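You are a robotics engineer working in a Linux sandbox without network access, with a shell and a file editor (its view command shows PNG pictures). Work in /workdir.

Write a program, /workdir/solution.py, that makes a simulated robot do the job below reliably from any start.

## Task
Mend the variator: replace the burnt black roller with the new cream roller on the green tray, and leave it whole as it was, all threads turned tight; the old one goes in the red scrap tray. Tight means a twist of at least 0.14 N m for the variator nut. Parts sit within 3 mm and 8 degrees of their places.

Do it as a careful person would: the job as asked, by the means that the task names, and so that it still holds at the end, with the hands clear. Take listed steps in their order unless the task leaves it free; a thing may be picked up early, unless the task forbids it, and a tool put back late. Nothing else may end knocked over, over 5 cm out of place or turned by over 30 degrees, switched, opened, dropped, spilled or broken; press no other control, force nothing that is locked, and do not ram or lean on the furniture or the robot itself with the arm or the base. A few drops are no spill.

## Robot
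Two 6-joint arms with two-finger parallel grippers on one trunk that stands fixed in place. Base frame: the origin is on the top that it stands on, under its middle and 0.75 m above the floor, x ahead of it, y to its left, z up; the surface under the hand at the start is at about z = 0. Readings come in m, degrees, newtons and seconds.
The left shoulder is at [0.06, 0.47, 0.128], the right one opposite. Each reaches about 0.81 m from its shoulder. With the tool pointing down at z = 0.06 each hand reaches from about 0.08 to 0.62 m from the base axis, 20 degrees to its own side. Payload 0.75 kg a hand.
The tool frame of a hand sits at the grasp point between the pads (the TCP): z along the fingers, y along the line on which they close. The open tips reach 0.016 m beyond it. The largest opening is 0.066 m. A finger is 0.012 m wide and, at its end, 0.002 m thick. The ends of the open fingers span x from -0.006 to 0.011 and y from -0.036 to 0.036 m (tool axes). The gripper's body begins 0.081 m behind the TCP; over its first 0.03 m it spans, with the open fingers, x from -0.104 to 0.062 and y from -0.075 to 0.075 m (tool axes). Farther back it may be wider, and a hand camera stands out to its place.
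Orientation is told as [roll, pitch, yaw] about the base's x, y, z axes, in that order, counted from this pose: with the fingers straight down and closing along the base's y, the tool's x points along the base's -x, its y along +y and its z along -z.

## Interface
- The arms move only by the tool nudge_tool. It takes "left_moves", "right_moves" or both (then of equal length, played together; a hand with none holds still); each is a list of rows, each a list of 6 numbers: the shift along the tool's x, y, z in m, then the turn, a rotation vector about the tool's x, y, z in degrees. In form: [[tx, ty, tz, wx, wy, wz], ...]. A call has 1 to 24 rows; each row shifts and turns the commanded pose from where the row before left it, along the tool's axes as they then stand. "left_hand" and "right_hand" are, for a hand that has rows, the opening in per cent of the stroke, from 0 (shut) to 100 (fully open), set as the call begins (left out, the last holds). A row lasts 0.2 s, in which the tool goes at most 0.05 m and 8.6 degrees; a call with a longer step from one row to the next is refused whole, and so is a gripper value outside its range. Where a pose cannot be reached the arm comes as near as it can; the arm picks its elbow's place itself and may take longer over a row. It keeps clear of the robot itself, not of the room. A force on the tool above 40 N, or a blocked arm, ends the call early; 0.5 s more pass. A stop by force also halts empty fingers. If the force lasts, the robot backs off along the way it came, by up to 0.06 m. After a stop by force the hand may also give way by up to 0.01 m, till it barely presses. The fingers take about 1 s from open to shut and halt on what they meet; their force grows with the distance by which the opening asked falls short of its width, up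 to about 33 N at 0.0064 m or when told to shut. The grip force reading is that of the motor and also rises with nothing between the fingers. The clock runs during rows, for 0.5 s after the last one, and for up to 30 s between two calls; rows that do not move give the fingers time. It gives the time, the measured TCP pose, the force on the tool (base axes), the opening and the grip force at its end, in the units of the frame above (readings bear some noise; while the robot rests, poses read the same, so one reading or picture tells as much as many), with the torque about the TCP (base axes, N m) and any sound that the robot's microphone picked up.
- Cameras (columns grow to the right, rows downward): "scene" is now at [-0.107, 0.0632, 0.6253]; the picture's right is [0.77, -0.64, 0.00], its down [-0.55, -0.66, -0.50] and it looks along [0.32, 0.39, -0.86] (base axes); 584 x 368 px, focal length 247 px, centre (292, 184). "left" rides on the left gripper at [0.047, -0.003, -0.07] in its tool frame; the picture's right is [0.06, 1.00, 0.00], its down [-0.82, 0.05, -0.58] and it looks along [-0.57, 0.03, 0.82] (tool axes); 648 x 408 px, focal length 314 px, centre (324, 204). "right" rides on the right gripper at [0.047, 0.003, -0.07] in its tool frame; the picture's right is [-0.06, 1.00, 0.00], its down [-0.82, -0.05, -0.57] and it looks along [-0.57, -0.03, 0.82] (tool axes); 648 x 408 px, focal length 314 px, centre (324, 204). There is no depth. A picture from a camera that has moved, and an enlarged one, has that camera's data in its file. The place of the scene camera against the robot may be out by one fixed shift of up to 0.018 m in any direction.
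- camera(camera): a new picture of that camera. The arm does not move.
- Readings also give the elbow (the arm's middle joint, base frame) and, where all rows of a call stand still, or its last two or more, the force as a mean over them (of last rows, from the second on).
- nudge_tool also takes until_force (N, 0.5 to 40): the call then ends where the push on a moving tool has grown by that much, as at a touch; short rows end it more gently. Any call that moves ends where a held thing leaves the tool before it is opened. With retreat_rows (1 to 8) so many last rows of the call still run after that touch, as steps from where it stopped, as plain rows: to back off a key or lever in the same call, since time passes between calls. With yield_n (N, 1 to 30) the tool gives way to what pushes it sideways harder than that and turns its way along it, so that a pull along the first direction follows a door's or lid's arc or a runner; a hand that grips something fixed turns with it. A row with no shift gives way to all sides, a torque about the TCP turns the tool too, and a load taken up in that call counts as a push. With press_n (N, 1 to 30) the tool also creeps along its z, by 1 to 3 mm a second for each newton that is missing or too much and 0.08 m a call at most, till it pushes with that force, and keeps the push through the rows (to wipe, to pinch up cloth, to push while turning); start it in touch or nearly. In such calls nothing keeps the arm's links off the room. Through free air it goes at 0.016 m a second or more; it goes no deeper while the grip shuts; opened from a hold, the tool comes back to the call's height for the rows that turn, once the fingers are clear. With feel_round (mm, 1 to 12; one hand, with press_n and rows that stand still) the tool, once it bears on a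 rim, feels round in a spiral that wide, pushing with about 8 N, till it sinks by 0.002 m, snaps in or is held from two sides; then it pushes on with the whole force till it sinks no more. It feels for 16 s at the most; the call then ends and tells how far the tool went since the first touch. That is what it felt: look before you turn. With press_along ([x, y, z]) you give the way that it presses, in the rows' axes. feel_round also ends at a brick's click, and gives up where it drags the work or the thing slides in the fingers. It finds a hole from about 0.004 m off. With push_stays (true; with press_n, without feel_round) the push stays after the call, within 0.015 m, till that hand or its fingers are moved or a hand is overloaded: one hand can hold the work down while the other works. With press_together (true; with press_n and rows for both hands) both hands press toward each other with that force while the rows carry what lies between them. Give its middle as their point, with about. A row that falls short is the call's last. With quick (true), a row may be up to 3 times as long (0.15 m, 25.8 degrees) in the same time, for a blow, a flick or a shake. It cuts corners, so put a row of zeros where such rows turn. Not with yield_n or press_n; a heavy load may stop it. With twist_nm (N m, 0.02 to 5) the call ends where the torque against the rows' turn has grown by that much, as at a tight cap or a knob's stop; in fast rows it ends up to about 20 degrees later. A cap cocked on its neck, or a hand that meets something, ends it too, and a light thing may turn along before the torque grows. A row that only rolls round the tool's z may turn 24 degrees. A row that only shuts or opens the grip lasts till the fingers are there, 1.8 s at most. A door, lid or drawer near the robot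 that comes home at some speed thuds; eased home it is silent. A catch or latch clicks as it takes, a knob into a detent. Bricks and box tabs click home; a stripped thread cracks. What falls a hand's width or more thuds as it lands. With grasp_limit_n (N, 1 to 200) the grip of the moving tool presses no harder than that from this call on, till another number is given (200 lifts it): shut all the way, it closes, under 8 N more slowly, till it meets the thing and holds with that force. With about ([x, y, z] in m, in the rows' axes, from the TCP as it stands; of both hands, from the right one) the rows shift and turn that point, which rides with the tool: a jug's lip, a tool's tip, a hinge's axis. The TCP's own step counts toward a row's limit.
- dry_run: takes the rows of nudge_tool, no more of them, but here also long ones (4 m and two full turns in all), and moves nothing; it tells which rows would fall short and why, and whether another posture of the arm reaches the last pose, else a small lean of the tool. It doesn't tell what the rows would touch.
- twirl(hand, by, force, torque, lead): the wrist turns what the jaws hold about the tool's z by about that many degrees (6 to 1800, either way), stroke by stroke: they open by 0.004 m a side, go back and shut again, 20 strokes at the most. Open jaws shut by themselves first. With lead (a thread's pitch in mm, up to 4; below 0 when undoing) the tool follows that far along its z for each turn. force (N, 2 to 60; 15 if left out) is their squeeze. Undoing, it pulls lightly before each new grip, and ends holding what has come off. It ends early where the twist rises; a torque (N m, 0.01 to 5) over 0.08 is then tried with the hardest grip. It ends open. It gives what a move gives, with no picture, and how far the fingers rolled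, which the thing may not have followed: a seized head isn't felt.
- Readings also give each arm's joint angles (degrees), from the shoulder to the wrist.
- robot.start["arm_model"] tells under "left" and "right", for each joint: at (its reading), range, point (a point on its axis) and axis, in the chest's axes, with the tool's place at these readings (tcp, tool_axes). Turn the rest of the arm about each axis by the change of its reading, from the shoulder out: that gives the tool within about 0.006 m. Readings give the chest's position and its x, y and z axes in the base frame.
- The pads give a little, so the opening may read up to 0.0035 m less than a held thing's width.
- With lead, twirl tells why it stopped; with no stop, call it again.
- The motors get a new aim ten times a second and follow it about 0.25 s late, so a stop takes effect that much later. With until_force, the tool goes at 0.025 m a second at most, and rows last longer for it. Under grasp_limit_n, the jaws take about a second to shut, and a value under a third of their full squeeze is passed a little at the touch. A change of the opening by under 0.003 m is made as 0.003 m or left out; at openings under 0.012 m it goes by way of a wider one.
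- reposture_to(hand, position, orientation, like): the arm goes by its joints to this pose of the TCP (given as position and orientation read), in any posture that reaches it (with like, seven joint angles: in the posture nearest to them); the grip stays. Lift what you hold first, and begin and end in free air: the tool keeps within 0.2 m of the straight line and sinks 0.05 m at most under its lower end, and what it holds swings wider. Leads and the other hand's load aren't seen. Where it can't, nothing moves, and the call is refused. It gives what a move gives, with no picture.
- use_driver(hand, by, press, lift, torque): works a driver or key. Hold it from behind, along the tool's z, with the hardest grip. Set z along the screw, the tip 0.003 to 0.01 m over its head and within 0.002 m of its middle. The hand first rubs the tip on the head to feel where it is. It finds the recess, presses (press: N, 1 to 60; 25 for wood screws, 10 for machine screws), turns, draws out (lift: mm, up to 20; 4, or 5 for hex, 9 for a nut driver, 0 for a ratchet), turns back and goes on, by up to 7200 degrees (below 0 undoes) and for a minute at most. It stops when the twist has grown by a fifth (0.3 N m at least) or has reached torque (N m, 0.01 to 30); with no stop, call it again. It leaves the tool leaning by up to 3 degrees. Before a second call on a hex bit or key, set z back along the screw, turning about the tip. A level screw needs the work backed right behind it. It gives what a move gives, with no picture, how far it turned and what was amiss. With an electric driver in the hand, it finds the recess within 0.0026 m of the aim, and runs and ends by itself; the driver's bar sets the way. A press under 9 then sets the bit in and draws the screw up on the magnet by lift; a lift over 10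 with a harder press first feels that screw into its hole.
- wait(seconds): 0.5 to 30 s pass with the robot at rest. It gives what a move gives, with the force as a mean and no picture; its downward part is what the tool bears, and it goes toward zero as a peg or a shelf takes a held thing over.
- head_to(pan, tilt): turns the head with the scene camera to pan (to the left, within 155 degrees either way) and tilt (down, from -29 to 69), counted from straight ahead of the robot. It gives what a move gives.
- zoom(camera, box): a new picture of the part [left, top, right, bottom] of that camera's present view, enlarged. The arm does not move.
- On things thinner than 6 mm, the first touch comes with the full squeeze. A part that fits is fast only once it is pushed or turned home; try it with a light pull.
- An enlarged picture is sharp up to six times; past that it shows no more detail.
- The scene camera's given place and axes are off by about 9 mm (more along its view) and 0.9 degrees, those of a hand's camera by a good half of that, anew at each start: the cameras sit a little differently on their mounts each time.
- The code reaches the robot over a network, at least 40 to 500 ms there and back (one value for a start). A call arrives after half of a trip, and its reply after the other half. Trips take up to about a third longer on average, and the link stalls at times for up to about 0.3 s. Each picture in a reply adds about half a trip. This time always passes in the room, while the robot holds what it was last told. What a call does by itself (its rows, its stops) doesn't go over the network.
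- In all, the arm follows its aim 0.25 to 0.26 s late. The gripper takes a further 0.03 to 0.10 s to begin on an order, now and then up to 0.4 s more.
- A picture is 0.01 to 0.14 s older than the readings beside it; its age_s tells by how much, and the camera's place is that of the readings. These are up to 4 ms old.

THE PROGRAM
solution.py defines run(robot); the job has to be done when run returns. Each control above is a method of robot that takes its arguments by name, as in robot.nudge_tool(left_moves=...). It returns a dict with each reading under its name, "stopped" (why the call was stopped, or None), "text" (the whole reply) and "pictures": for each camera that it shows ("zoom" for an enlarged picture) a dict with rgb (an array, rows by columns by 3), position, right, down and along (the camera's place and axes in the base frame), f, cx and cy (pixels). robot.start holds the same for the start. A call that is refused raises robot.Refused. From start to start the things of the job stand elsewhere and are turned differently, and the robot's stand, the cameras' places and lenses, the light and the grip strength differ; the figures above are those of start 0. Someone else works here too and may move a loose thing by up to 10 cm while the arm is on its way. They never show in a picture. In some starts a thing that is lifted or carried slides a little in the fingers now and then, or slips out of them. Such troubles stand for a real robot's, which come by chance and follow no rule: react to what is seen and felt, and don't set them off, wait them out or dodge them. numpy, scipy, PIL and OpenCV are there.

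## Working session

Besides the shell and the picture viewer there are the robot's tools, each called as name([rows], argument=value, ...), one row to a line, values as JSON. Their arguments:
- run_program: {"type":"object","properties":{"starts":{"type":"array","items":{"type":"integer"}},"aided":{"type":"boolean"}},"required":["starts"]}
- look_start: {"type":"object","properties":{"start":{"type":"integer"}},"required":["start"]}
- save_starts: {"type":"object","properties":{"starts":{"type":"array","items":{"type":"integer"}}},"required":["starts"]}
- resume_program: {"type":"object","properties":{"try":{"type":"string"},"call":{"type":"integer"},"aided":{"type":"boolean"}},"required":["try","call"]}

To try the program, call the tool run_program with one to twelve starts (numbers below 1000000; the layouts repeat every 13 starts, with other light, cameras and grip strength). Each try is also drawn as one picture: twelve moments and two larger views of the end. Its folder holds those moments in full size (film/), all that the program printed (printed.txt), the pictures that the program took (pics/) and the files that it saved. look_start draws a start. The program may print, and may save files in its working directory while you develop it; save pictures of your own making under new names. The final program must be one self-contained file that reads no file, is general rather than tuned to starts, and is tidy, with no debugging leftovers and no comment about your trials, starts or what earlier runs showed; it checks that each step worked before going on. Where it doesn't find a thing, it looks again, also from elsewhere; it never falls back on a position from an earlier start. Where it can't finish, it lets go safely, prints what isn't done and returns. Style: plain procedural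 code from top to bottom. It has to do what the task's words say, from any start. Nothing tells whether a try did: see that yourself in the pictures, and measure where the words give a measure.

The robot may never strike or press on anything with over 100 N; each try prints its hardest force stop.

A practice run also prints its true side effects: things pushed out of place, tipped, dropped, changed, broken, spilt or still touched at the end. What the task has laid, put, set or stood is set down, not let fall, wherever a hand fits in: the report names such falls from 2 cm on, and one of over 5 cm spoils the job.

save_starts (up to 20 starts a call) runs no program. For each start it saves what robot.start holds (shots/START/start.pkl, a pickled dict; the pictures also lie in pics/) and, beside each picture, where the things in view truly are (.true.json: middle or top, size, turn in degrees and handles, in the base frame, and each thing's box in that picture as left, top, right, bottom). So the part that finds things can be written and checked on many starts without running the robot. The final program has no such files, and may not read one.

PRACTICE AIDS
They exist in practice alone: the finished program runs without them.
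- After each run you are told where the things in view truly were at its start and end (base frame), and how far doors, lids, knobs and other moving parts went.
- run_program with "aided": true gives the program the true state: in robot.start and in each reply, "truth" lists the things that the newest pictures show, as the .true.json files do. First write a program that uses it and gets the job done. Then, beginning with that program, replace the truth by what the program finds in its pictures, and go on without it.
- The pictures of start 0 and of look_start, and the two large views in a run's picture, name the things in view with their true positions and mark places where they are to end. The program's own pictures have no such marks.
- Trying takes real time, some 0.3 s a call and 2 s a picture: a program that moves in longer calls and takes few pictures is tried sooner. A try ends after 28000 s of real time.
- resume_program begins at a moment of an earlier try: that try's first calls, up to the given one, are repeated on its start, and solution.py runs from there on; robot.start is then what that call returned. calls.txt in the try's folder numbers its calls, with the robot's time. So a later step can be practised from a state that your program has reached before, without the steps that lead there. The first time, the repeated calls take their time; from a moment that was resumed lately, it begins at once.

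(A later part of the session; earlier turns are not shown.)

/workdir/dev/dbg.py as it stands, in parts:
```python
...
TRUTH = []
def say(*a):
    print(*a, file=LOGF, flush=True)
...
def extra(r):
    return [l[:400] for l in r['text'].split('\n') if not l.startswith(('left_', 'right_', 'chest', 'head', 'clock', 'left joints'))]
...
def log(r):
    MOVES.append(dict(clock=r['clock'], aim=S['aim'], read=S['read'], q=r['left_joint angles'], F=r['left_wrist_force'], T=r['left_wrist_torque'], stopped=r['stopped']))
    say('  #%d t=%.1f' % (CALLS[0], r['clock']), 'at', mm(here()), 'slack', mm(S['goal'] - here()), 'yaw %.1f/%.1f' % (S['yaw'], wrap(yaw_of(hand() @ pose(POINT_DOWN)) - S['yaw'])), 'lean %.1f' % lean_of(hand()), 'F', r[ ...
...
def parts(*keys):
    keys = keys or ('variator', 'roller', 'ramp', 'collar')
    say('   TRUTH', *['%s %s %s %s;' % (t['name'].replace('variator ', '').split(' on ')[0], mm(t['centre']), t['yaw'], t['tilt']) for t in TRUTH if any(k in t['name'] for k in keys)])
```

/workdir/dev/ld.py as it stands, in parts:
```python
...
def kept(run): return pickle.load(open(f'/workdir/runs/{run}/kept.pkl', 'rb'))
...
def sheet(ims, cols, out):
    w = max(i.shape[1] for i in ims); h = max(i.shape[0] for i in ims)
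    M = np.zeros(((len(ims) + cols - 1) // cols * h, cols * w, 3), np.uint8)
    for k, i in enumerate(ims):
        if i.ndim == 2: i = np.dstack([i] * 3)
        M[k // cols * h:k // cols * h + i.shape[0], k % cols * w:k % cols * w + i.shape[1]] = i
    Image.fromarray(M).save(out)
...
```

```bash
cd /workdir/dev && cat h_run.py dbg.py z_dev.py mk.sh mk.py L ld.py sub.py
```

```text
# ---------------------------------------------------------------- the job

def begin(robot):
    S.clear()
    S.update(robot=robot, error=np.eye(3), rise=0.0, mount=NOMINAL_MOUNT, calibrated=False, variator=pose(),
             held=None, off=set(), loose={}, lost={}, head=robot.start['head pan, tilt'])
    S['nut sizes'] = [0.987]
    pic = note(robot.start)['pictures']['left']
    S['lens'] = dict(f=pic['f'], cx=pic['cx'], cy=pic['cy'], size=pic['rgb'].shape[1::-1])
    S.update(aim=S['read'], goal=here(), yaw=hand_yaw(), home=(here(), hand_yaw()))


def back_off():
    travel(*S['home'])


def recover():
    """After a trouble: draws back, finds the variator anew and empties the hand."""
    if not S['held']:
        release(0.008)
    go_up(max(0, CLEAR - here()[2]))
    get_bearings()
    if S['held']:
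        park()


def attempt(what, step):
    for tried in range(3):
        try:
            if tried:
                recover()
            step()
            return True
        except (Trouble, S['robot'].Refused) as trouble:
            print(f'Could not {what}: {trouble}')
            say('TROUBLE', what, trouble); parts(); scene_picture(); photo()  #D
            if S['lost']: break  #D
    return False


STEPS = [
    ('find the variator', get_bearings),
    ('take off the nut', lambda: take_off('nut')),
    ('take off the collar', lambda: take_off('collar')),
    ('take off the ramp plate', lambda: take_off('plate')),
    ('put the burnt roller in the scrap tray', scrap_old_roller),
    ('fit the new roller', fit_new_roller),
    ('put on the ramp plate', lambda: put_on('plate')),
    ('put on the collar', lambda: put_on('collar')),
    ('screw on the nut', put_on_nut),
    ('back off', back_off),
]

# ---- development helpers
import pickle, time, base64, zlib, copy, traceback
LOGF = open('log.txt', 'w')
KEPT = []
MARKS = {}
CALLS = [0]
class Counted:
    def __init__(self, robot):
        self._r = robot
        self.start, self.Refused = robot.start, robot.Refused
    def __getattr__(self, name):
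        f = getattr(self._r, name)
        def g(*a, **k):
            CALLS[0] += 1
            r = f(*a, **k)
            if 'truth' in r: TRUTH[:] = r['truth']
            return r
        return g
TRUTH = []
def say(*a):
    print(*a, file=LOGF, flush=True)
def mm(v):
    return np.round(np.asarray(v) * 1000, 1).tolist()
def extra(r):
    return [l[:400] for l in r['text'].split('\n') if not l.startswith(('left_', 'right_', 'chest', 'head', 'clock', 'left joints'))]
MOVES = []
def log(r):
    MOVES.append(dict(clock=r['clock'], aim=S['aim'], read=S['read'], q=r['left_joint angles'], F=r['left_wrist_force'], T=r['left_wrist_torque'], stopped=r['stopped']))
    say('  #%d t=%.1f' % (CALLS[0], r['clock']), 'at', mm(here()), 'slack', mm(S['goal'] - here()), 'yaw %.1f/%.1f' % (S['yaw'], wrap(yaw_of(hand() @ pose(POINT_DOWN)) - S['yaw'])), 'lean %.1f' % lean_of(hand()), 'F', r['left_wrist_force'], 'Tz', r['left_wrist_torque'][2], 'w', r['left_gripper_width'], r['left_grip_force'], *extra(r))
def keep(pic):
    pic['index'] = len(KEPT)
    KEPT.append(dict({k: v for k, v in pic.items() if k != 'covered'}, state={k: S[k] for k in ('error', 'rise', 'mount')}, clock=S['reply']['clock'], truth=list(TRUTH), call=CALLS[0]))
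    say('  PIC', pic['index'], '#%d' % CALLS[0])
def plain(v):
        return {k: plain(x) for k, x in v.items() if not isinstance(k, tuple) and k != 'robot'}
    return v
def mark(name):
    MARKS[name] = (CALLS[0], copy.deepcopy(plain(S)))
    say('MARK', name, CALLS[0])
def dump():
    pickle.dump(MOVES, open('moves.pkl', 'wb'))
    pickle.dump(KEPT, open('kept.pkl', 'wb'))
    pickle.dump(MARKS, open('marks.pkl', 'wb'))
def restore(robot):
    if not RESUME:
        return None
    name, CALLS[0], state = pickle.loads(zlib.decompress(base64.b64decode(RESUME)))
    S.clear(); S.update(state, robot=robot)
    TRUTH[:] = robot.start.get('truth', [])
    if 'left_position' in robot.start:
        note(robot.start)
    return name
def truth(name):
    for t in TRUTH:
        if t['name'] == name:
            return t
def parts(*keys):
    keys = keys or ('variator', 'roller', 'ramp', 'collar')
    say('   TRUTH', *['%s %s %s %s;' % (t['name'].replace('variator ', '').split(' on ')[0], mm(t['centre']), t['yaw'], t['tilt']) for t in TRUTH if any(k in t['name'] for k in keys)])
FITS = []
def fitted(pic, name, M, q, guess):
    W = camera_of(pic) @ M
    FITS.append(dict(pic=pic['index'], name=name, M=M, q=q, guess=guess))
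    say('  FIT', name, mm(W[:3, 3]), 'off', mm(W[:3, 3] - guess[:3, 3]), 'yaw %.1f lean %.1f q %.2f' % (yaw_of(W), lean_of(W), q))
def run(robot):
    robot = Counted(robot)
    try:
        name = restore(robot)
        if not name:
            begin(robot)
        else:
            command_afresh()
        names = [n for n, _ in STEPS]
        for what, step in STEPS[names.index(name) if name else 0:]:
            mark(what)
            if not attempt(what, step):
                print('GAVE UP'); say('GAVE UP'); break
        else:
            print('DONE')
    except Exception:
        say(traceback.format_exc()); print('FAILED', traceback.format_exc()[-300:])
    finally:
        dump(); pickle.dump(FITS, open('fits.pkl', 'wb'))
#!/bin/bash
cd /workdir; python dev/mk.py a_head b_geom c_arm d_shapes e_find f_job h_run dbg z_dev "$@" && python -c "import ast;ast.parse(open('solution.py').read())"
"""mk.py files... [-r run mark]: builds solution.py"""
import sys, pickle, zlib, base64
a = sys.argv[1:]; res = None
if '-r' in a:
    i = a.index('-r'); run, name = a[i + 1:i + 3]; a = a[:i]
    n, st = pickle.load(open(f'/workdir/runs/{run}/marks.pkl', 'rb'))[name]
    res = base64.b64encode(zlib.compress(pickle.dumps((name, n, st)))).decode()
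    print('resume', run, 'call', n, 'size', len(res))
src = ''.join(open(f'/workdir/dev/{f}.py').read() + '\n' for f in a)
open('/workdir/solution.py', 'w').write(src + f'\nRESUME = {res!r}\n')
#!/bin/bash
# L run width [from-pattern] [to-pattern]
f=/workdir/runs/$1/log.txt
if [ -n "$3" ]; then sed -n "/$3/,/${4:-ZZZZ}/p" $f; else cat $f; fi | sed 's/(left hand): the force on the tool changed by as much as was asked; the commanded pose now lies on the row.s line, as far along as the tool got/UF/; s/; the commanded pose now lies on the row.s line, as far along as the tool got//; s/ lean / l/; s/ yaw / y/; s/slack/sl/; s/, /,/g; s/^  *//' | cut -c1-${2:-200}
"""loads the final-program parts into this namespace for offline use"""
import pickle, json, sys, time
for _f in ('a_head', 'b_geom', 'c_arm', 'd_shapes', 'e_find'):
    try: exec(open(f'/workdir/dev/{_f}.py').read())
    except FileNotFoundError: pass
from PIL import Image
def log(r): pass
def say(*a): pass
def keep(p): pass
def fitted(*a): pass
def mm(v): return np.round(np.asarray(v) * 1000, 1).tolist()
def start(n): return pickle.load(open(f'/workdir/shots/{n}/start.pkl', 'rb'))
def true(n, cam='scene'): return {t['name']: t for t in json.load(open(f'/workdir/shots/{n}/pics/000_{cam}.true.json'))['things']}
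def kept(run): return pickle.load(open(f'/workdir/runs/{run}/kept.pkl', 'rb'))
def use(pic):
    S.update(pic['state'])
    if 'read' in pic: cover_fingers(pic)
    return pic
def tr(pic, name): return [t for t in pic['truth'] if t['name'] == name]
def sheet(ims, cols, out):
    w = max(i.shape[1] for i in ims); h = max(i.shape[0] for i in ims)
    M = np.zeros(((len(ims) + cols - 1) // cols * h, cols * w, 3), np.uint8)
    for k, i in enumerate(ims):
        if i.ndim == 2: i = np.dstack([i] * 3)
        M[k // cols * h:k // cols * h + i.shape[0], k % cols * w:k % cols * w + i.shape[1]] = i
    Image.fromarray(M).save(out)
def draw(pic, uvs, scale=1, text=None):
    im = cv2.resize(np.ascontiguousarray(pic['rgb']), None, fx=scale, fy=scale, interpolation=cv2.INTER_AREA if scale < 1 else cv2.INTER_CUBIC)
    for uv, col in zip(uvs, [(0, 255, 0), (255, 255, 0), (255, 0, 255), (0, 255, 255)] * 9):
        for u, v in uv:
            if abs(u) < 5000 and abs(v) < 5000: cv2.circle(im, (int(round(u * scale * 16 - 8)), int(round(v * scale * 16 - 8))), 12, col, -1, cv2.LINE_AA, 4)
    if text: cv2.putText(im, text, (2, 12), 0, 0.45, (255, 255, 0), 1, cv2.LINE_AA)
    return im
def overlay(pic, items, scale=1, text=None): return draw(pic, [trace(pic, M, o)[0] for M, o in items], scale, text)
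def sub(f, *pairs):
    s=open(f).read()
    for a,b in zip(pairs[::2],pairs[1::2]):
        assert s.count(a) == 1, (f, s.count(a), a)
        s=s.replace(a,b)
    open(f,'w').write(s)
def cut(f, start, end, new):
    s=open(f).read(); a=s.index(start); b=s.index(end, a) if end else len(s)
    open(f,'w').write(s[:a]+new+s[b:])
```

```bash
cd /workdir && ls runs | tail -12; ls runs/019_start1; dev/L 019_start1 190 'MARK put on the collar' | head -120
```

```text
011_start0
012_start0
013_start0
013_start1
014_start0
017_start1
017_start8
018_start2
019_start1
019_start3
019_start7
019_start8
calls.txt
film
film.png
fits.pkl
kept.pkl
log.txt
marks.pkl
moves.pkl
pics
printed.txt
solution.py
MARK put on the collar 256
#257 t=304.0 at [307.4,310.6,124.9] sl [0.4,-0.1,10.1] y-33.7/-0.2 l1.0 F [0.1,0.3,-3.1] Tz 0.01 w 0.0393 0.0
#258 t=305.6 at [182.1,300.0,133.3] sl [-1.5,1.6,1.7] y-54.4/-0.1 l0.5 F [1.7,-1.5,0.2] Tz -0.01 w 0.0362 0.1
#259 t=306.8 at [181.8,300.8,69.7] sl [-1.2,0.8,1.0] y-54.4/-0.1 l0.6 F [0.5,0.3,1.9] Tz 0.03 w 0.0362 0.2
PIC 47 #260
FIT collar [180.1,301.8,0.5] off [-0.5,0.2,-0.2] y-45.0 l0.3 q 0.63
#261 t=308.2 at [184.7,298.3,34.8] sl [-2.6,0.6,0.8] y-54.5/-0.0 l0.7 F [0.2,-1.7,2.7] Tz 0.02 w 0.0362 0.1
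PIC 48 #262
FIT collar [180.6,302.0,0.4] off [0.5,0.2,-0.1] y-45.0 l0.4 q 0.63
#263 t=309.5 at [183.6,298.6,23.2] sl [-3.1,1.0,0.4] y-54.5/-0.0 l0.7 F [0.4,-0.1,1.9] Tz 0.03 w 0.0362 0.0
#264 t=310.3 at [182.9,299.9,18.9] sl [-3.2,0.1,0.8] y-54.5/-0.0 l0.7 F [0.1,-0.6,2.8] Tz -0.03 w 0.0362 0.0
#265 t=311.1 at [182.6,300.2,18.2] sl [-3.2,-0.8,1.5] y-54.5/-0.0 l0.7 F [-0.4,0.5,2.7] Tz 0.01 w 0.0362 0.1
#266 t=311.8 at [182.3,300.4,17.5] sl [-2.9,-1.8,2.2] y-54.5/-0.0 l0.6 F [-0.8,1.5,0.7] Tz 0.02 w 0.0362 0.1
#267 t=312.6 at [181.6,300.0,17.5] sl [-1.9,-2.4,2.2] y-54.5/-0.1 l0.6 F [-1.1,1.9,0.6] Tz 0.04 w 0.0362 0.0
#268 t=313.4 at [181.6,300.0,16.7] sl [-1.1,-3.1,3.0] y-54.5/-0.1 l0.6 F [-0.9,1.6,0.8] Tz 0.01 w 0.0362 0.0
#269 t=314.1 at [181.7,299.8,16.1] sl [-0.4,-3.6,3.6] y-54.5/-0.1 l0.7 F [-1.2,2.0,0.3] Tz 0.06 w 0.0362 0.1
#270 t=315.7 at [183.6,297.7,16.0] sl [-1.9,2.1,0.1] y-54.5/-0.3 l0.8 F [-3.0,0.8,14.4] Tz -0.04 w 0.0238 33.2
TRUTH pulley [305.0,310.0,45.0] -86.0 0; cream roller [274.0,290.0,40.0] -149.0 90; ramp plate [305.0,310.0,57.0] -87.0 0; spacer collar [181.0,295.0,5.0] -109.0 0; nut [252.0,194.0,7.0] -28
#271 t=317.5 at [180.8,303.4,34.3] sl [0.9,-3.6,6.9] y-54.5/-0.0 l0.9 F [0.2,0.6,-2.7] Tz -0.02 w 0.0238 33.0
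PIC 49 #272
FIT collar [178.9,306.1,19.0] off [1.1,-1.8,0.2] y-44.7 l1.7 q 0.57
IN HAND collar [5.3,-0.0,15.6] -> [3.4,0.0,15.6] l1.0
TRUTH pulley [305.0,310.0,45.0] -86.0 0; cream roller [274.0,290.0,40.0] -149.0 90; ramp plate [305.0,310.0,57.0] -87.0 0; spacer collar [178.0,301.0,23.0] -109.0 1; nut [252.0,194.0,7.0] -2
#273 t=319.1 at [181.1,301.6,128.7] sl [0.6,-1.8,6.3] y-54.5/-0.0 l0.8 F [-0.3,-0.8,-3.5] Tz 0.0 w 0.0238 33.0
#274 t=320.6 at [300.5,314.3,131.6] sl [4.1,-2.3,3.4] y-33.5/-0.4 l0.3 F [-3.2,0.3,-0.8] Tz 0.04 w 0.0238 32.6
#275 t=321.6 at [308.0,309.5,117.8] sl [-0.6,0.6,-1.2] y-33.5/-0.3 l0.6 F [0.4,-0.1,1.6] Tz -0.05 w 0.0238 32.9
PIC 50 #276
FIT collar [305.5,311.5,102.1] off [0.2,0.2,-0.1] y-24.0 l0.6 q 0.58
IN HAND collar [3.4,0.0,15.6] -> [3.5,0.0,15.4] l1.1
TRUTH pulley [305.0,310.0,45.0] -86.0 0; cream roller [274.0,290.0,40.0] -149.0 90; ramp plate [305.0,310.0,57.0] -87.0 0; spacer collar [306.0,309.0,106.0] -88.0 0; nut [252.0,194.0,7.0] -2
PIC 51 #277
FIT closed [304.4,312.0,-0.0] off [-0.1,0.0,-0.0] y-23.6 l0.1 q 0.69
#278 t=323.6 at [308.0,309.9,100.3] sl [-1.0,0.5,-1.0] y-33.5/-0.2 l0.7 F [0.2,-0.7,2.5] Tz -0.03 w 0.0238 32.8
#279 t=324.6 at [309.1,309.6,93.2] sl [-2.5,0.9,-0.9] y-33.5/-0.2 l0.7 F [0.0,-0.7,0.5] Tz -0.02 w 0.0238 33.3
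#280 t=325.3 at [307.5,310.9,90.1] sl [-2.1,-0.1,-0.4] y-33.5/-0.2 l0.6 F [0.6,-0.7,1.9] Tz -0.06 w 0.0238 32.8
#281 t=326.1 at [307.4,310.9,89.9] sl [-2.0,-0.9,-0.2] y-33.5/-0.2 l0.6 F [0.8,-0.1,1.4] Tz -0.02 w 0.0238 32.8
#282 t=326.9 at [307.3,310.6,88.7] sl [-1.8,-1.4,1.0] y-33.5/-0.1 l0.4 F [-0.7,0.1,1.4] Tz -0.01 w 0.0238 33.1
#283 t=327.9 at [308.0,309.7,86.2] sl [-2.5,-0.5,-2.5] y-33.5/-0.1 l0.8 F [-0.6,2.2,7.3] Tz 0.0 w 0.0238 33.2
FOOT 70.8
TRUTH pulley [305.0,310.0,45.0] -86.0 0; cream roller [274.0,290.0,40.0] -148.0 90; ramp plate [305.0,310.0,57.0] -87.0 0; spacer collar [306.0,309.0,75.0] -88.0 1; nut [252.0,194.0,7.0] -28
TROUBLE put on the collar the collar does not go down to its seat
TRUTH pulley [305.0,310.0,45.0] -86.0 0; cream roller [274.0,290.0,40.0] -148.0 90; ramp plate [305.0,310.0,57.0] -87.0 0; spacer collar [306.0,309.0,75.0] -88.0 1; nut [252.0,194.0,7.0] -28
PIC 52 #284
PIC 53 #285
#286 t=331.1 at [305.3,310.2,130.5] sl [0.2,-1.0,9.5] y-33.5/-0.2 l1.0 F [-0.6,0.4,-3.1] Tz 0.0 w 0.0238 33.2
#287 t=332.8 at [306.1,309.4,303.9] sl [-0.6,-0.2,5.5] y-33.5/-0.3 l0.2 F [-2.6,0.9,-2.5] Tz 0.0 w 0.0238 32.9
#288 t=334.4 at [309.8,346.5,304.3] sl [-4.8,1.6,5.1] y-0.1/-0.6 l0.1 F [3.9,-1.1,2.0] Tz -0.01 w 0.0238 32.9
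PIC 54 #289
TRAY green 0.84 [208.0,84.0,4.0]
TRAY red 0.63 [374.0,136.0,4.0]
STAND 0.15 [310.0,292.0,0.0]
#290 t=336.6 at [309.3,347.4,304.4] sl [-4.3,0.7,5.0] y-96.8/-0.1 l0.3 F [2.6,-1.4,0.3] Tz 0.03 w 0.0238 33.3
#291 t=338.1 at [343.1,338.0,190.0] sl [-0.6,-0.4,-0.0] y-125.5/0.0 l0.5 F [-0.1,-0.8,0.7] Tz 0.01 w 0.066 0.1 heard: thud
PIC 55 #292
FIT closed [305.9,307.7,0.1] off [-4.1,15.7,0.1] y-24.2 l0.6 q 0.92
#293 t=339.8 at [308.6,310.9,130.4] sl [-2.9,-1.2,4.6] y-133.5/-0.3 l0.4 F [3.0,-2.9,0.4] Tz -0.06 w 0.066 0.0
PIC 56 #294
FIT closed [304.7,312.1,-0.1] off [-1.0,2.4,-0.1] y-24.0 l0.2 q 0.90
#295 t=341.6 at [307.5,310.2,130.0] sl [-1.8,-0.5,5.1] y-63.1/-0.7 l0.2 F [1.5,-0.3,-0.9] Tz -0.01 w 0.066 0.0
#296 t=343.2 at [184.5,298.2,132.8] sl [-4.5,1.8,2.2] y-54.8/-0.3 l0.5 F [2.2,-1.6,0.4] Tz -0.01 w 0.066 0.0
#297 t=346.0 at [183.6,300.2,79.6] sl [-3.6,-0.2,1.2] y-54.8/-0.2 l0.8 F [1.1,-0.1,2.1] Tz 0.01 w 0.066 0.0
#298 t=348.2 at [183.5,300.8,42.6] sl [-3.5,-0.8,-0.6] y-54.8/-0.2 l0.8 F [-0.1,0.5,2.2] Tz 0.0 w 0.066 0.0
#299 t=349.4 at [183.7,300.7,27.8] sl [-3.7,-0.7,-0.6] y-54.8/-0.2 l0.7 F [0.5,-0.8,2.0] Tz 0.01 w 0.066 0.1
#300 t=350.3 at [184.3,300.8,21.7] sl [-4.3,-0.8,-0.4] y-54.8/-0.3 l0.8 F [-0.4,-0.5,1.8] Tz -0.04 w 0.066 0.0
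#301 t=351.1 at [184.3,300.6,18.7] sl [-4.3,-0.6,-0.4] y-54.8/-0.3 l0.8 F [0.1,-0.8,2.9] Tz -0.02 w 0.066 0.0
#302 t=351.9 at [184.6,300.1,15.6] sl [-4.6,-0.1,-1.4] y-54.8/-0.4 l0.8 F [-0.2,0.6,11.9] Tz -0.05 w 0.066 0.1
#303 t=353.2 at [184.6,300.0,15.5] sl [0.0,0.1,0.1] y-54.8/-0.4 l0.7 F [-4.8,1.9,13.4] Tz -0.01 w 0.066 0.1
#304 t=354.4 at [184.4,304.5,49.6] sl [0.2,-4.4,6.0] y-54.8/-0.2 l0.6 F [0.2,0.3,-2.4] Tz -0.01 w 0.066 0.0
PIC 57 #305
FIT collar [187.4,306.3,3.5] off [4.5,3.4,3.2] y-45.5 l0.2 q 0.12
TROUBLE put on the collar the collar is not where it was
TRUTH pulley [305.0,310.0,45.0] -86.0 0; ramp plate [305.0,310.0,57.0] -87.0 0; spacer collar [309.0,350.0,57.0] -158.0 0; nut [252.0,194.0,7.0] -28.0 0; burnt black roller [359.0,148.0,14.0
PIC 58 #306
PIC 59 #307
#308 t=356.2 at [187.0,305.1,48.2] sl [-2.6,-0.6,1.4] y-54.8/-0.1 l0.3 F [1.0,-1.6,0.7] Tz 0.03 w 0.066 0.0
#309 t=360.6 at [185.1,307.2,133.1] sl [-0.7,-2.7,6.9] y-54.8/-0.2 l0.6 F [-0.3,0.5,-2.9] Tz 0.0 w 0.066 0.0
#310 t=362.4 at [182.5,306.1,303.8] sl [1.9,-1.6,5.6] y-54.8/-0.2 l0.3 F [-1.8,1.6,-2.9] Tz 0.01 w 0.066 0.0
#311 t=364.4 at [301.6,350.2,306.3] sl [3.4,-2.1,3.1] y-0.1/-0.5 l0.5 F [-2.9,1.3,-2.3] Tz -0.01 w 0.066 0.1
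PIC 60 #312
TRAY green 0.84 [208.0,84.0,4.0]
TRAY red 0.63 [374.0,136.0,4.0]
STAND 0.15 [310.0,292.0,0.0]
#313 t=366.5 at [304.0,349.7,307.0] sl [1.0,-1.6,2.4] y-96.8/-0.0 l0.1 F [-0.2,0.0,-0.2] Tz 0.02 w 0.066 0.1
#314 t=368.1 at [342.7,339.3,192.1] sl [-0.2,-1.7,-2.1] y-125.5/-0.2 l0.5 F [-0.6,0.2,1.5] Tz -0.03 w 0.066 0.1
PIC 61 #315
FIT closed [306.4,308.6,0.1] off [-3.6,16.6,0.1] y-24.2 l0.3 q 0.91
#316 t=369.7 at [308.9,311.5,132.7] sl [-3.1,-2.1,2.3] y-133.5/-0.0 l0.2 F [2.4,-0.6,1.1] Tz 0.0 w 0.066 0.1
PIC 62 #317
FIT closed [304.4,312.3,0.1] off [-1.4,2.9,0.1] y-24.0 l0.3 q 0.90
#318 t=371.6 at [307.4,311.3,132.1] sl [-1.6,-1.9,2.8] y-63.2/-0.2 l0.1 F [-1.3,1.0,-1.9] Tz 0.01 w 0.066 0.0
#319 t=373.2 at [188.0,300.1,134.2] sl [-5.1,2.8,0.8] y-53.7/-0.2 l0.4 F [2.1,-2.0,-0.2] Tz 0.03 w 0.037 0.0
#320 t=374.3 at [186.8,302.5,73.3] sl [-3.9,0.4,-3.1] y-53.7/-0.2 l0.7 F [-0.4,-0.5,2.5] Tz -0.03 w 0.037 0.1
PIC 63 #321
FIT collar [194.0,305.5,-4.9] off [11.2,2.6,-5.1] y-45.5 l0.3 q 0.10
TROUBLE put on the collar the collar is not where it was
TRUTH pulley [305.0,310.0,45.0] -86.0 0; cream roller [274.0,290.0,40.0] 34.0 90; ramp plate [305.0,310.0,57.0] -87.0 0; spacer collar [309.0,350.0,57.0] -158.0 0; nut [252.0,194.0,7.0] -28.
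PIC 64 #322
PIC 65 #323
GAVE UP
```

```bash
cd /workdir && cat > dev/x8.py <<'EOF'
def run(robot):
    def show(r):
        say(r['clock'], r['left_position'], r['left_orientation'], r['left_wrist_force'], r['left_gripper_width'], *extra(r))
        TRUTH[:] = r.get('truth', []); parts('collar', 'pulley')
    show(robot.start)
    r = robot.nudge_tool(left_moves=[[0] * 6] * 2, press_n=4, feel_round=2)
    show(r)
    say(r['text'])
    r = robot.nudge_tool(left_moves=[[0] * 6] * 2)
    show(r)
    r = robot.nudge_tool(left_moves=[[0] * 6] * 3, left_hand=55)
    show(r)
    r = robot.nudge_tool(left_moves=[[0, 0, -0.01, 0, 0, 0]] * 3)
    show(r)
EOF
python dev/mk.py a_head b_geom c_arm d_shapes e_find f_job h_run dbg x8
```

```text
(no output)
```

resume_program(try="019_start1", call=283, aided=true)

```text
start 1: the program ran to its end; ended at 338 s after 4 calls; force stops 0; side effects: none; picture: runs/020_start1/film.png
truly, at the start (base frame, m): variator pulley on its stand middle [0.305, 0.31, 0.045], turned -86.0 degrees; cream roller middle [0.207, 0.102, 0.014], turned 156.0 degrees; ramp plate middle [0.305, 0.31, 0.057], turned -86.0 degrees; variator nut middle [0.305, 0.31, 0.08], turned -86.0 degrees; scrap top [0.359, 0.154, 0.004], turned -173.0 degrees; clutch pressure plate middle [0.49, -0.328, 0.017], turned -80.0 degrees; cardboard scrap middle [0.53, -0.541, 0.001], turned -90.0 degrees; blue flat screwdriver middle [0.545, -0.361, 0.009], turned 93.0 degrees; worn brake shoe middle [0.475, -0.31, 0.013], turned 38.0 degrees; emery stick middle [0.394, -0.27, 0.003], turned 8.0 degrees; gear lever middle [0.629, -0.365, 0.026], turned -88.0 degrees; primary gear middle [0.666, -0.446, 0.059], turned -12.0 degrees; starter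 motor middle [0.661, -0.363, 0.036], turned -117.0 degrees; clutch plate middle [0.618, -0.29, 0.039], turned -72.0 degrees; float bowl middle [0.425, -0.187, 0.018], turned -120.0 degrees; finned cylinder middle [0.688, -0.445, 0.022], turned 105.0 degrees
truly, at the end (base frame, m): variator pulley on its stand middle [0.305, 0.31, 0.045], turned -86.0 degrees; ramp plate middle [0.305, 0.31, 0.057], turned -87.0 degrees; spacer collar middle [0.305, 0.31, 0.069], turned -89.0 degrees; variator nut middle [0.252, 0.194, 0.007], turned -28.0 degrees; burnt black roller middle [0.359, 0.148, 0.014], turned -2.0 degrees; scrap top [0.359, 0.154, 0.004], turned -173.0 degrees; red scrap tray middle [0.359, 0.154, 0.009], turned -173.0 degrees; steel brake shoe middle [0.517, 0.22, 0.051], turned 45.0 degrees; clutch pressure plate middle [0.49, -0.328, 0.017], turned -80.0 degrees; green tray middle [0.207, 0.104, 0.006], turned -116.0 degrees; cardboard scrap middle [0.53, -0.541, 0.001], turned -90.0 degrees; blue flat screwdriver middle [0.545, -0.361, 0.009], turned 93.0 degrees; worn brake shoe middle [0.475, -0.31, 0.013], turned 38.0 degrees; ignition coil middle [0.524, 0.168, 0.037], turned -128.0 degrees; emery stick middle [0.394, -0.27, 0.003], turned 8.0 degrees; gear lever middle [0.629, -0.365, 0.026], turned -88.0 degrees
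truly, parts that move: choke lever turns from 0 (shut) to 45 (open) degrees: -0 at the start, -0 to -0 on the way, -0 at the end; fuel tap lever turns from 0 (shut) to 90 (open) degrees: 0 at the start, 0 to 0 on the way, 0 at the end
```

```bash
cd /workdir && cat runs/020_start1/log.txt; dev/L 019_start3 170 'MARK put on the collar' TROUBLE | tail -24
```

```text
327.9 [0.3082, 0.31, 0.0873] [-0.2, 1.0, -33.6] [-0.1, 1.4, 7.9] 0.0238
   TRUTH pulley [305.0, 310.0, 45.0] -86.0 0;
334.7 [0.3075, 0.3113, 0.0817] [-0.3, 1.3, -33.7] [-1.2, 1.6, 2.6] 0.0235 the left tool went since the first touch: [-0.0004, 0.0015, -0.0054] stopped in row 2 (left hand): it sank and bears again, or is held from two sides; the commanded pose is now the measured one
   TRUTH pulley [305.0, 310.0, 45.0] -86.0 0;
clock: 334.7
left_position: [0.3075, 0.3113, 0.0817]
left_orientation: [-0.3, 1.3, -33.7]
left_wrist_force: [-1.2, 1.6, 2.6]
left_mean force: [-1.69, 1.53, 5.62]
left_wrist_torque: [-0.1, -0.1, 0.0]
left_gripper_width: 0.0235
left_grip_force: 32.8
left_joint angles: [32.4, -3.9, 0.0, 123.9, 0.4, 61.3, -1.5]
left_elbow: [0.0931, 0.449, 0.4311]
right_position: [0.3953, -0.4696, 0.2036]
right_orientation: [0.2, 0.7, -0.1]
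right_wrist_force: [0.1, -0.3, 1.3]
right_mean force: [-0.02, 0.05, 0.11]
right_wrist_torque: [0.01, -0.02, -0.01]
right_gripper_width: 0.066
right_grip_force: 0.1
right_joint angles: [0.0, -3.9, 0.0, 99.3, 0.2, 85.3, 0.0]
right_elbow: [0.0989, -0.4701, 0.431]
left joints allow a turn about the tool's z of: [170.0, -170.0]
the left tool went since the first touch: [-0.0004, 0.0015, -0.0054]
chest position: [-0.0002, 0.0001, 0.1281]
chest axes: [[1.0, 0.0, 0.0], [0.0, 1.0, 0.0], [0.0, 0.0, 1.0]]
head pan, tilt: [9.4, 61.1]
stopped in row 2 (left hand): it sank and bears again, or is held from two sides; the commanded pose is now the measured one
335.6 [0.3075, 0.3112, 0.0817] [-0.3, 1.3, -33.7] [-0.7, 1.0, 0.9] 0.0235
   TRUTH pulley [305.0, 310.0, 45.0] -86.0 0;
337.0 [0.3075, 0.3112, 0.0818] [-0.3, 1.3, -33.7] [-0.2, 0.3, -0.3] 0.0365
   TRUTH pulley [305.0, 310.0, 45.0] -86.0 0;
338.2 [0.3066, 0.3123, 0.1055] [-0.4, 2.3, -33.7] [0.7, -0.1, -2.5] 0.0365
   TRUTH pulley [305.0, 310.0, 45.0] -86.0 0;
#271 t=385.9 at [104.0,169.4,17.6] sl [-3.5,-0.5,-0.4] y-81.9/-0.1 l0.5 F [0.2,-0.4,2.2] Tz -0.04 w 0.0363 0.2
#272 t=387.7 at [104.2,169.3,17.4] sl [-0.2,0.1,0.2] y-81.9/-0.1 l0.5 F [-1.1,-0.8,7.5] Tz 0.03 w 0.0238 31.7
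TRUTH pulley [159.0,274.0,45.0] -101.0 0; cream roller [125.0,263.0,40.0] 31.0 90; ramp plate [159.0,274.0,57.0] -101.0 0; spacer collar [100.0,163.0,5.0] -121.0 0; nut [
#273 t=389.5 at [104.7,175.0,34.1] sl [-0.7,-5.6,8.5] y-81.9/-0.2 l1.5 F [-0.1,-0.4,-2.8] Tz 0.0 w 0.0238 32.1
PIC 49 #274
FIT collar [104.2,178.4,17.1] off [0.2,-0.1,0.1] y-3.4 l2.4 q 0.59
IN HAND collar [3.2,-0.4,17.2] -> [2.8,-0.1,17.2] l0.9
TRUTH pulley [159.0,274.0,45.0] -101.0 0; cream roller [125.0,263.0,40.0] 31.0 90; ramp plate [159.0,274.0,57.0] -101.0 0; spacer collar [102.0,169.0,21.0] -121.0 1; nut 
#275 t=391.7 at [104.2,173.0,125.2] sl [-0.2,-3.6,9.8] y-81.9/-0.2 l1.4 F [0.6,-0.2,-3.4] Tz 0.02 w 0.0238 31.8
#276 t=393.5 at [158.6,278.2,133.1] sl [-1.1,1.5,1.9] y-62.6/-0.2 l0.4 F [1.5,-2.4,0.3] Tz -0.01 w 0.0238 32.1
#277 t=394.8 at [160.3,277.8,119.0] sl [-1.4,-0.6,-0.8] y-62.6/-0.3 l0.6 F [0.0,-0.4,1.1] Tz -0.01 w 0.0238 31.7
PIC 50 #278
FIT collar [159.3,280.4,101.6] off [0.1,0.2,-0.2] y15.8 l0.6 q 0.49
IN HAND collar [2.8,-0.1,17.2] -> [2.8,-0.0,17.3] l0.9
TRUTH pulley [159.0,274.0,45.0] -101.0 0; cream roller [125.0,263.0,40.0] 31.0 90; ramp plate [159.0,274.0,57.0] -101.0 0; spacer collar [161.0,274.0,106.0] -101.0 1; nut
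PIC 51 #279
FIT closed [158.0,280.1,-0.3] off [0.5,0.4,-0.3] y16.1 l0.1 q 0.70
#280 t=397.5 at [159.9,277.8,101.4] sl [-1.7,-0.8,-0.3] y-62.6/-0.3 l0.7 F [0.0,-0.7,1.7] Tz -0.02 w 0.0238 31.8
#281 t=398.7 at [160.3,276.9,94.5] sl [-2.5,-0.2,-0.6] y-62.6/-0.3 l0.7 F [0.4,-1.0,1.1] Tz -0.01 w 0.0238 32.0
#282 t=399.6 at [159.7,277.6,91.8] sl [-2.6,-0.4,-0.8] y-62.6/-0.3 l0.7 F [0.7,-0.2,1.9] Tz 0.0 w 0.0238 32.0
#283 t=400.9 at [159.7,277.5,87.1] sl [-2.6,-0.3,-1.8] y-62.6/-0.3 l0.7 F [1.8,0.0,7.5] Tz 0.03 w 0.0238 32.0
FOOT 69.8
TRUTH pulley [159.0,274.0,45.0] -101.0 0; cream roller [125.0,263.0,40.0] 20.0 90; ramp plate [159.0,274.0,57.0] -101.0 0; spacer collar [159.0,273.0,74.0] -102.0 1; nut 
TROUBLE put on the collar the collar does not go down to its seat
```

```bash
cd /workdir && sed -n '257,264p' runs/019_start1/calls.txt | cut -c1-300; cat > /tmp/d.py <<'EOF'
import re,sys
for run in sys.argv[1:]:
    print(run); last=None; out=[]
    for l in open(f'/workdir/runs/{run}/log.txt'):
        if l.startswith('MARK'): out.append('\n'+l.strip()[5:]+':')
        if 'AFRESH' in l: out.append('A')
        m=re.match(r'\s+#(\d+) t=\S+ at \[(.*?)\] slack \[(.*?)\].* F \[(.*?)\]',l)
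        if m:
            p=eval(m[2]); s=eval(m[3]); F=eval(m[4])
            if last and p[2]<last[2]-4 and F[2]<4: out.append('#%s:%.1f'%(m[1],s[2]))
            if last and p[2]>last[2]+4 and F[2]>-6: out.append('(^%.1f)'%(s[2]))
            last=p
    print(' '.join(out))
EOF
python /tmp/d.py 019_start1 019_start8
```

```text
257 304.0 s nudge_tool
258 305.6 s nudge_tool
259 306.8 s nudge_tool
260 306.9 s zoom
261 308.2 s nudge_tool
262 308.2 s zoom
263 309.5 s nudge_tool
264 310.3 s nudge_tool
019_start1

find the variator 0: #4:-4.8 #10:-3.4 
take off the nut 11: #13:-3.8 #16:1.0 #17:-3.1 #18:-2.2 (^7.0) (^7.7) #102:-1.7 #103:-2.6 #104:-2.6 #105:-2.2 (^9.0) 
take off the collar 112: (^10.6) (^3.4) #115:-1.2 #117:-1.9 #119:-2.0 #120:-1.6 (^8.2) (^8.0) (^2.1) #128:-1.0 #129:-1.8 #130:-1.7 #131:-1.5 (^4.9) 
take off the ramp plate 137: (^6.2) #140:-1.9 #142:-2.3 #144:-2.4 #145:-2.4 (^9.1) (^8.7) (^-0.4) #152:-1.3 #153:-0.8 #154:-1.2 #155:-2.2 (^5.6) 
put the burnt roller in the scrap tray 161: (^6.8) (^2.3) #170:-1.7 #172:-1.5 (^8.4) (^7.8) #183:10.1 #184:-1.5 #185:-2.0 #186:-1.3 #187:-0.9 (^14.9) 
fit the new roller 193: (^14.8) #200:-1.2 #202:-1.3 #204:-0.6 (^14.1) (^14.0) (^3.3) #213:-1.5 #216:-0.6 (^8.7) 
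put on the ramp plate 226: (^10.1) (^3.4) #229:-0.9 (^3.5) #233:0.6 #235:-0.5 #237:0.2 (^7.6) (^9.8) (^4.1) #245:-0.1 #247:-0.8 #248:-0.1 #250:-0.3 #251:-0.5 (^9.2) 
put on the collar 256: (^10.1) (^1.7) #259:1.0 #261:0.8 #263:0.4 #264:0.8 (^6.9) (^6.3) #275:-1.2 #278:-1.0 #279:-0.9 (^9.5) (^5.5) #291:-0.0 #293:4.6 #297:1.2 #298:-0.6 #299:-0.6 #300:-0.4 (^6.0) (^6.9) (^5.6) #314:-2.1 #316:2.3 #320:-3.1
019_start8

find the variator 0: #4:-1.1 #10:-0.8 
take off the nut 11: #13:-1.9 #17:-1.6 #18:-1.2 (^5.1) (^6.0) #94:1.3 #95:0.8 #96:0.6 #97:-0.1 (^8.3) 
take off the collar 102: (^8.8) (^2.7) #105:0.4 #107:-0.7 #109:-0.2 #110:-0.8 (^5.6) (^5.6) (^0.8) #121:-1.6 #122:-1.6 #123:-1.9 #124:-2.3 (^4.0) 
take off the ramp plate 131: (^5.5) (^0.8) #134:-0.9 #136:-0.5 #138:0.0 (^6.1) (^6.6) (^2.4) #146:-1.5 #147:-1.6 #148:-1.2 #149:-1.1 (^6.7) 
put the burnt roller in the scrap tray 156: (^6.4) (^2.0) #165:-0.5 #167:-0.9 #169:0.1 (^4.8) (^4.1) #180:0.3 (^2.2) #192:0.1 #194:-1.5 #204:-1.8 #206:-1.1 (^5.5) (^5.2) #218:-3.7 #219:-3.3 #220:-2.8 (^11.1) 
fit the new roller 228: (^10.3) #235:-0.6 #237:-1.2 #239:-0.4 (^11.5) (^9.7) (^1.4) #253:-1.2 #256:-1.6 (^5.3) 
put on the ramp plate 271: (^5.7) #275:-0.9 (^4.7) #279:-2.5 #281:-3.2 #283:-3.4 #284:-3.5 (^5.5) (^7.9) (^1.7) #293:-1.2 #295:-1.0 #296:-1.2 #298:-1.7 #299:-1.5 (^5.3) 
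put on the collar 305: (^4.6) #308:-4.1 #310:-3.4 #312:-3.0 #313:-3.1 (^2.3) (^3.6) #320:-2.2 #323:-2.1 #324:-1.6 (^4.1) 
screw on the nut 333: (^4.1) #336:-1.1 #338:-0.8 #340:-0.8 #341:-0.9 (^6.4) (^7.7) (^-0.6) #354:-2.6 #357:-2.8 A 
back off 437: (^4.9)
```

```bash
cd /workdir && dev/L 019_start7 170 'MARK put on the collar' | tail -16; cd dev; cat > /tmp/v.py <<'EOF'
exec(open('ld.py').read())
K=kept('019_start7'); K1=kept('019_start1')
sheet([K[-1]['rgb'],K[-2]['rgb'],K1[-1]['rgb'],K1[-2]['rgb']],2,'/tmp/v.png')
EOF
python /tmp/v.py
```

```text
(no output)
```

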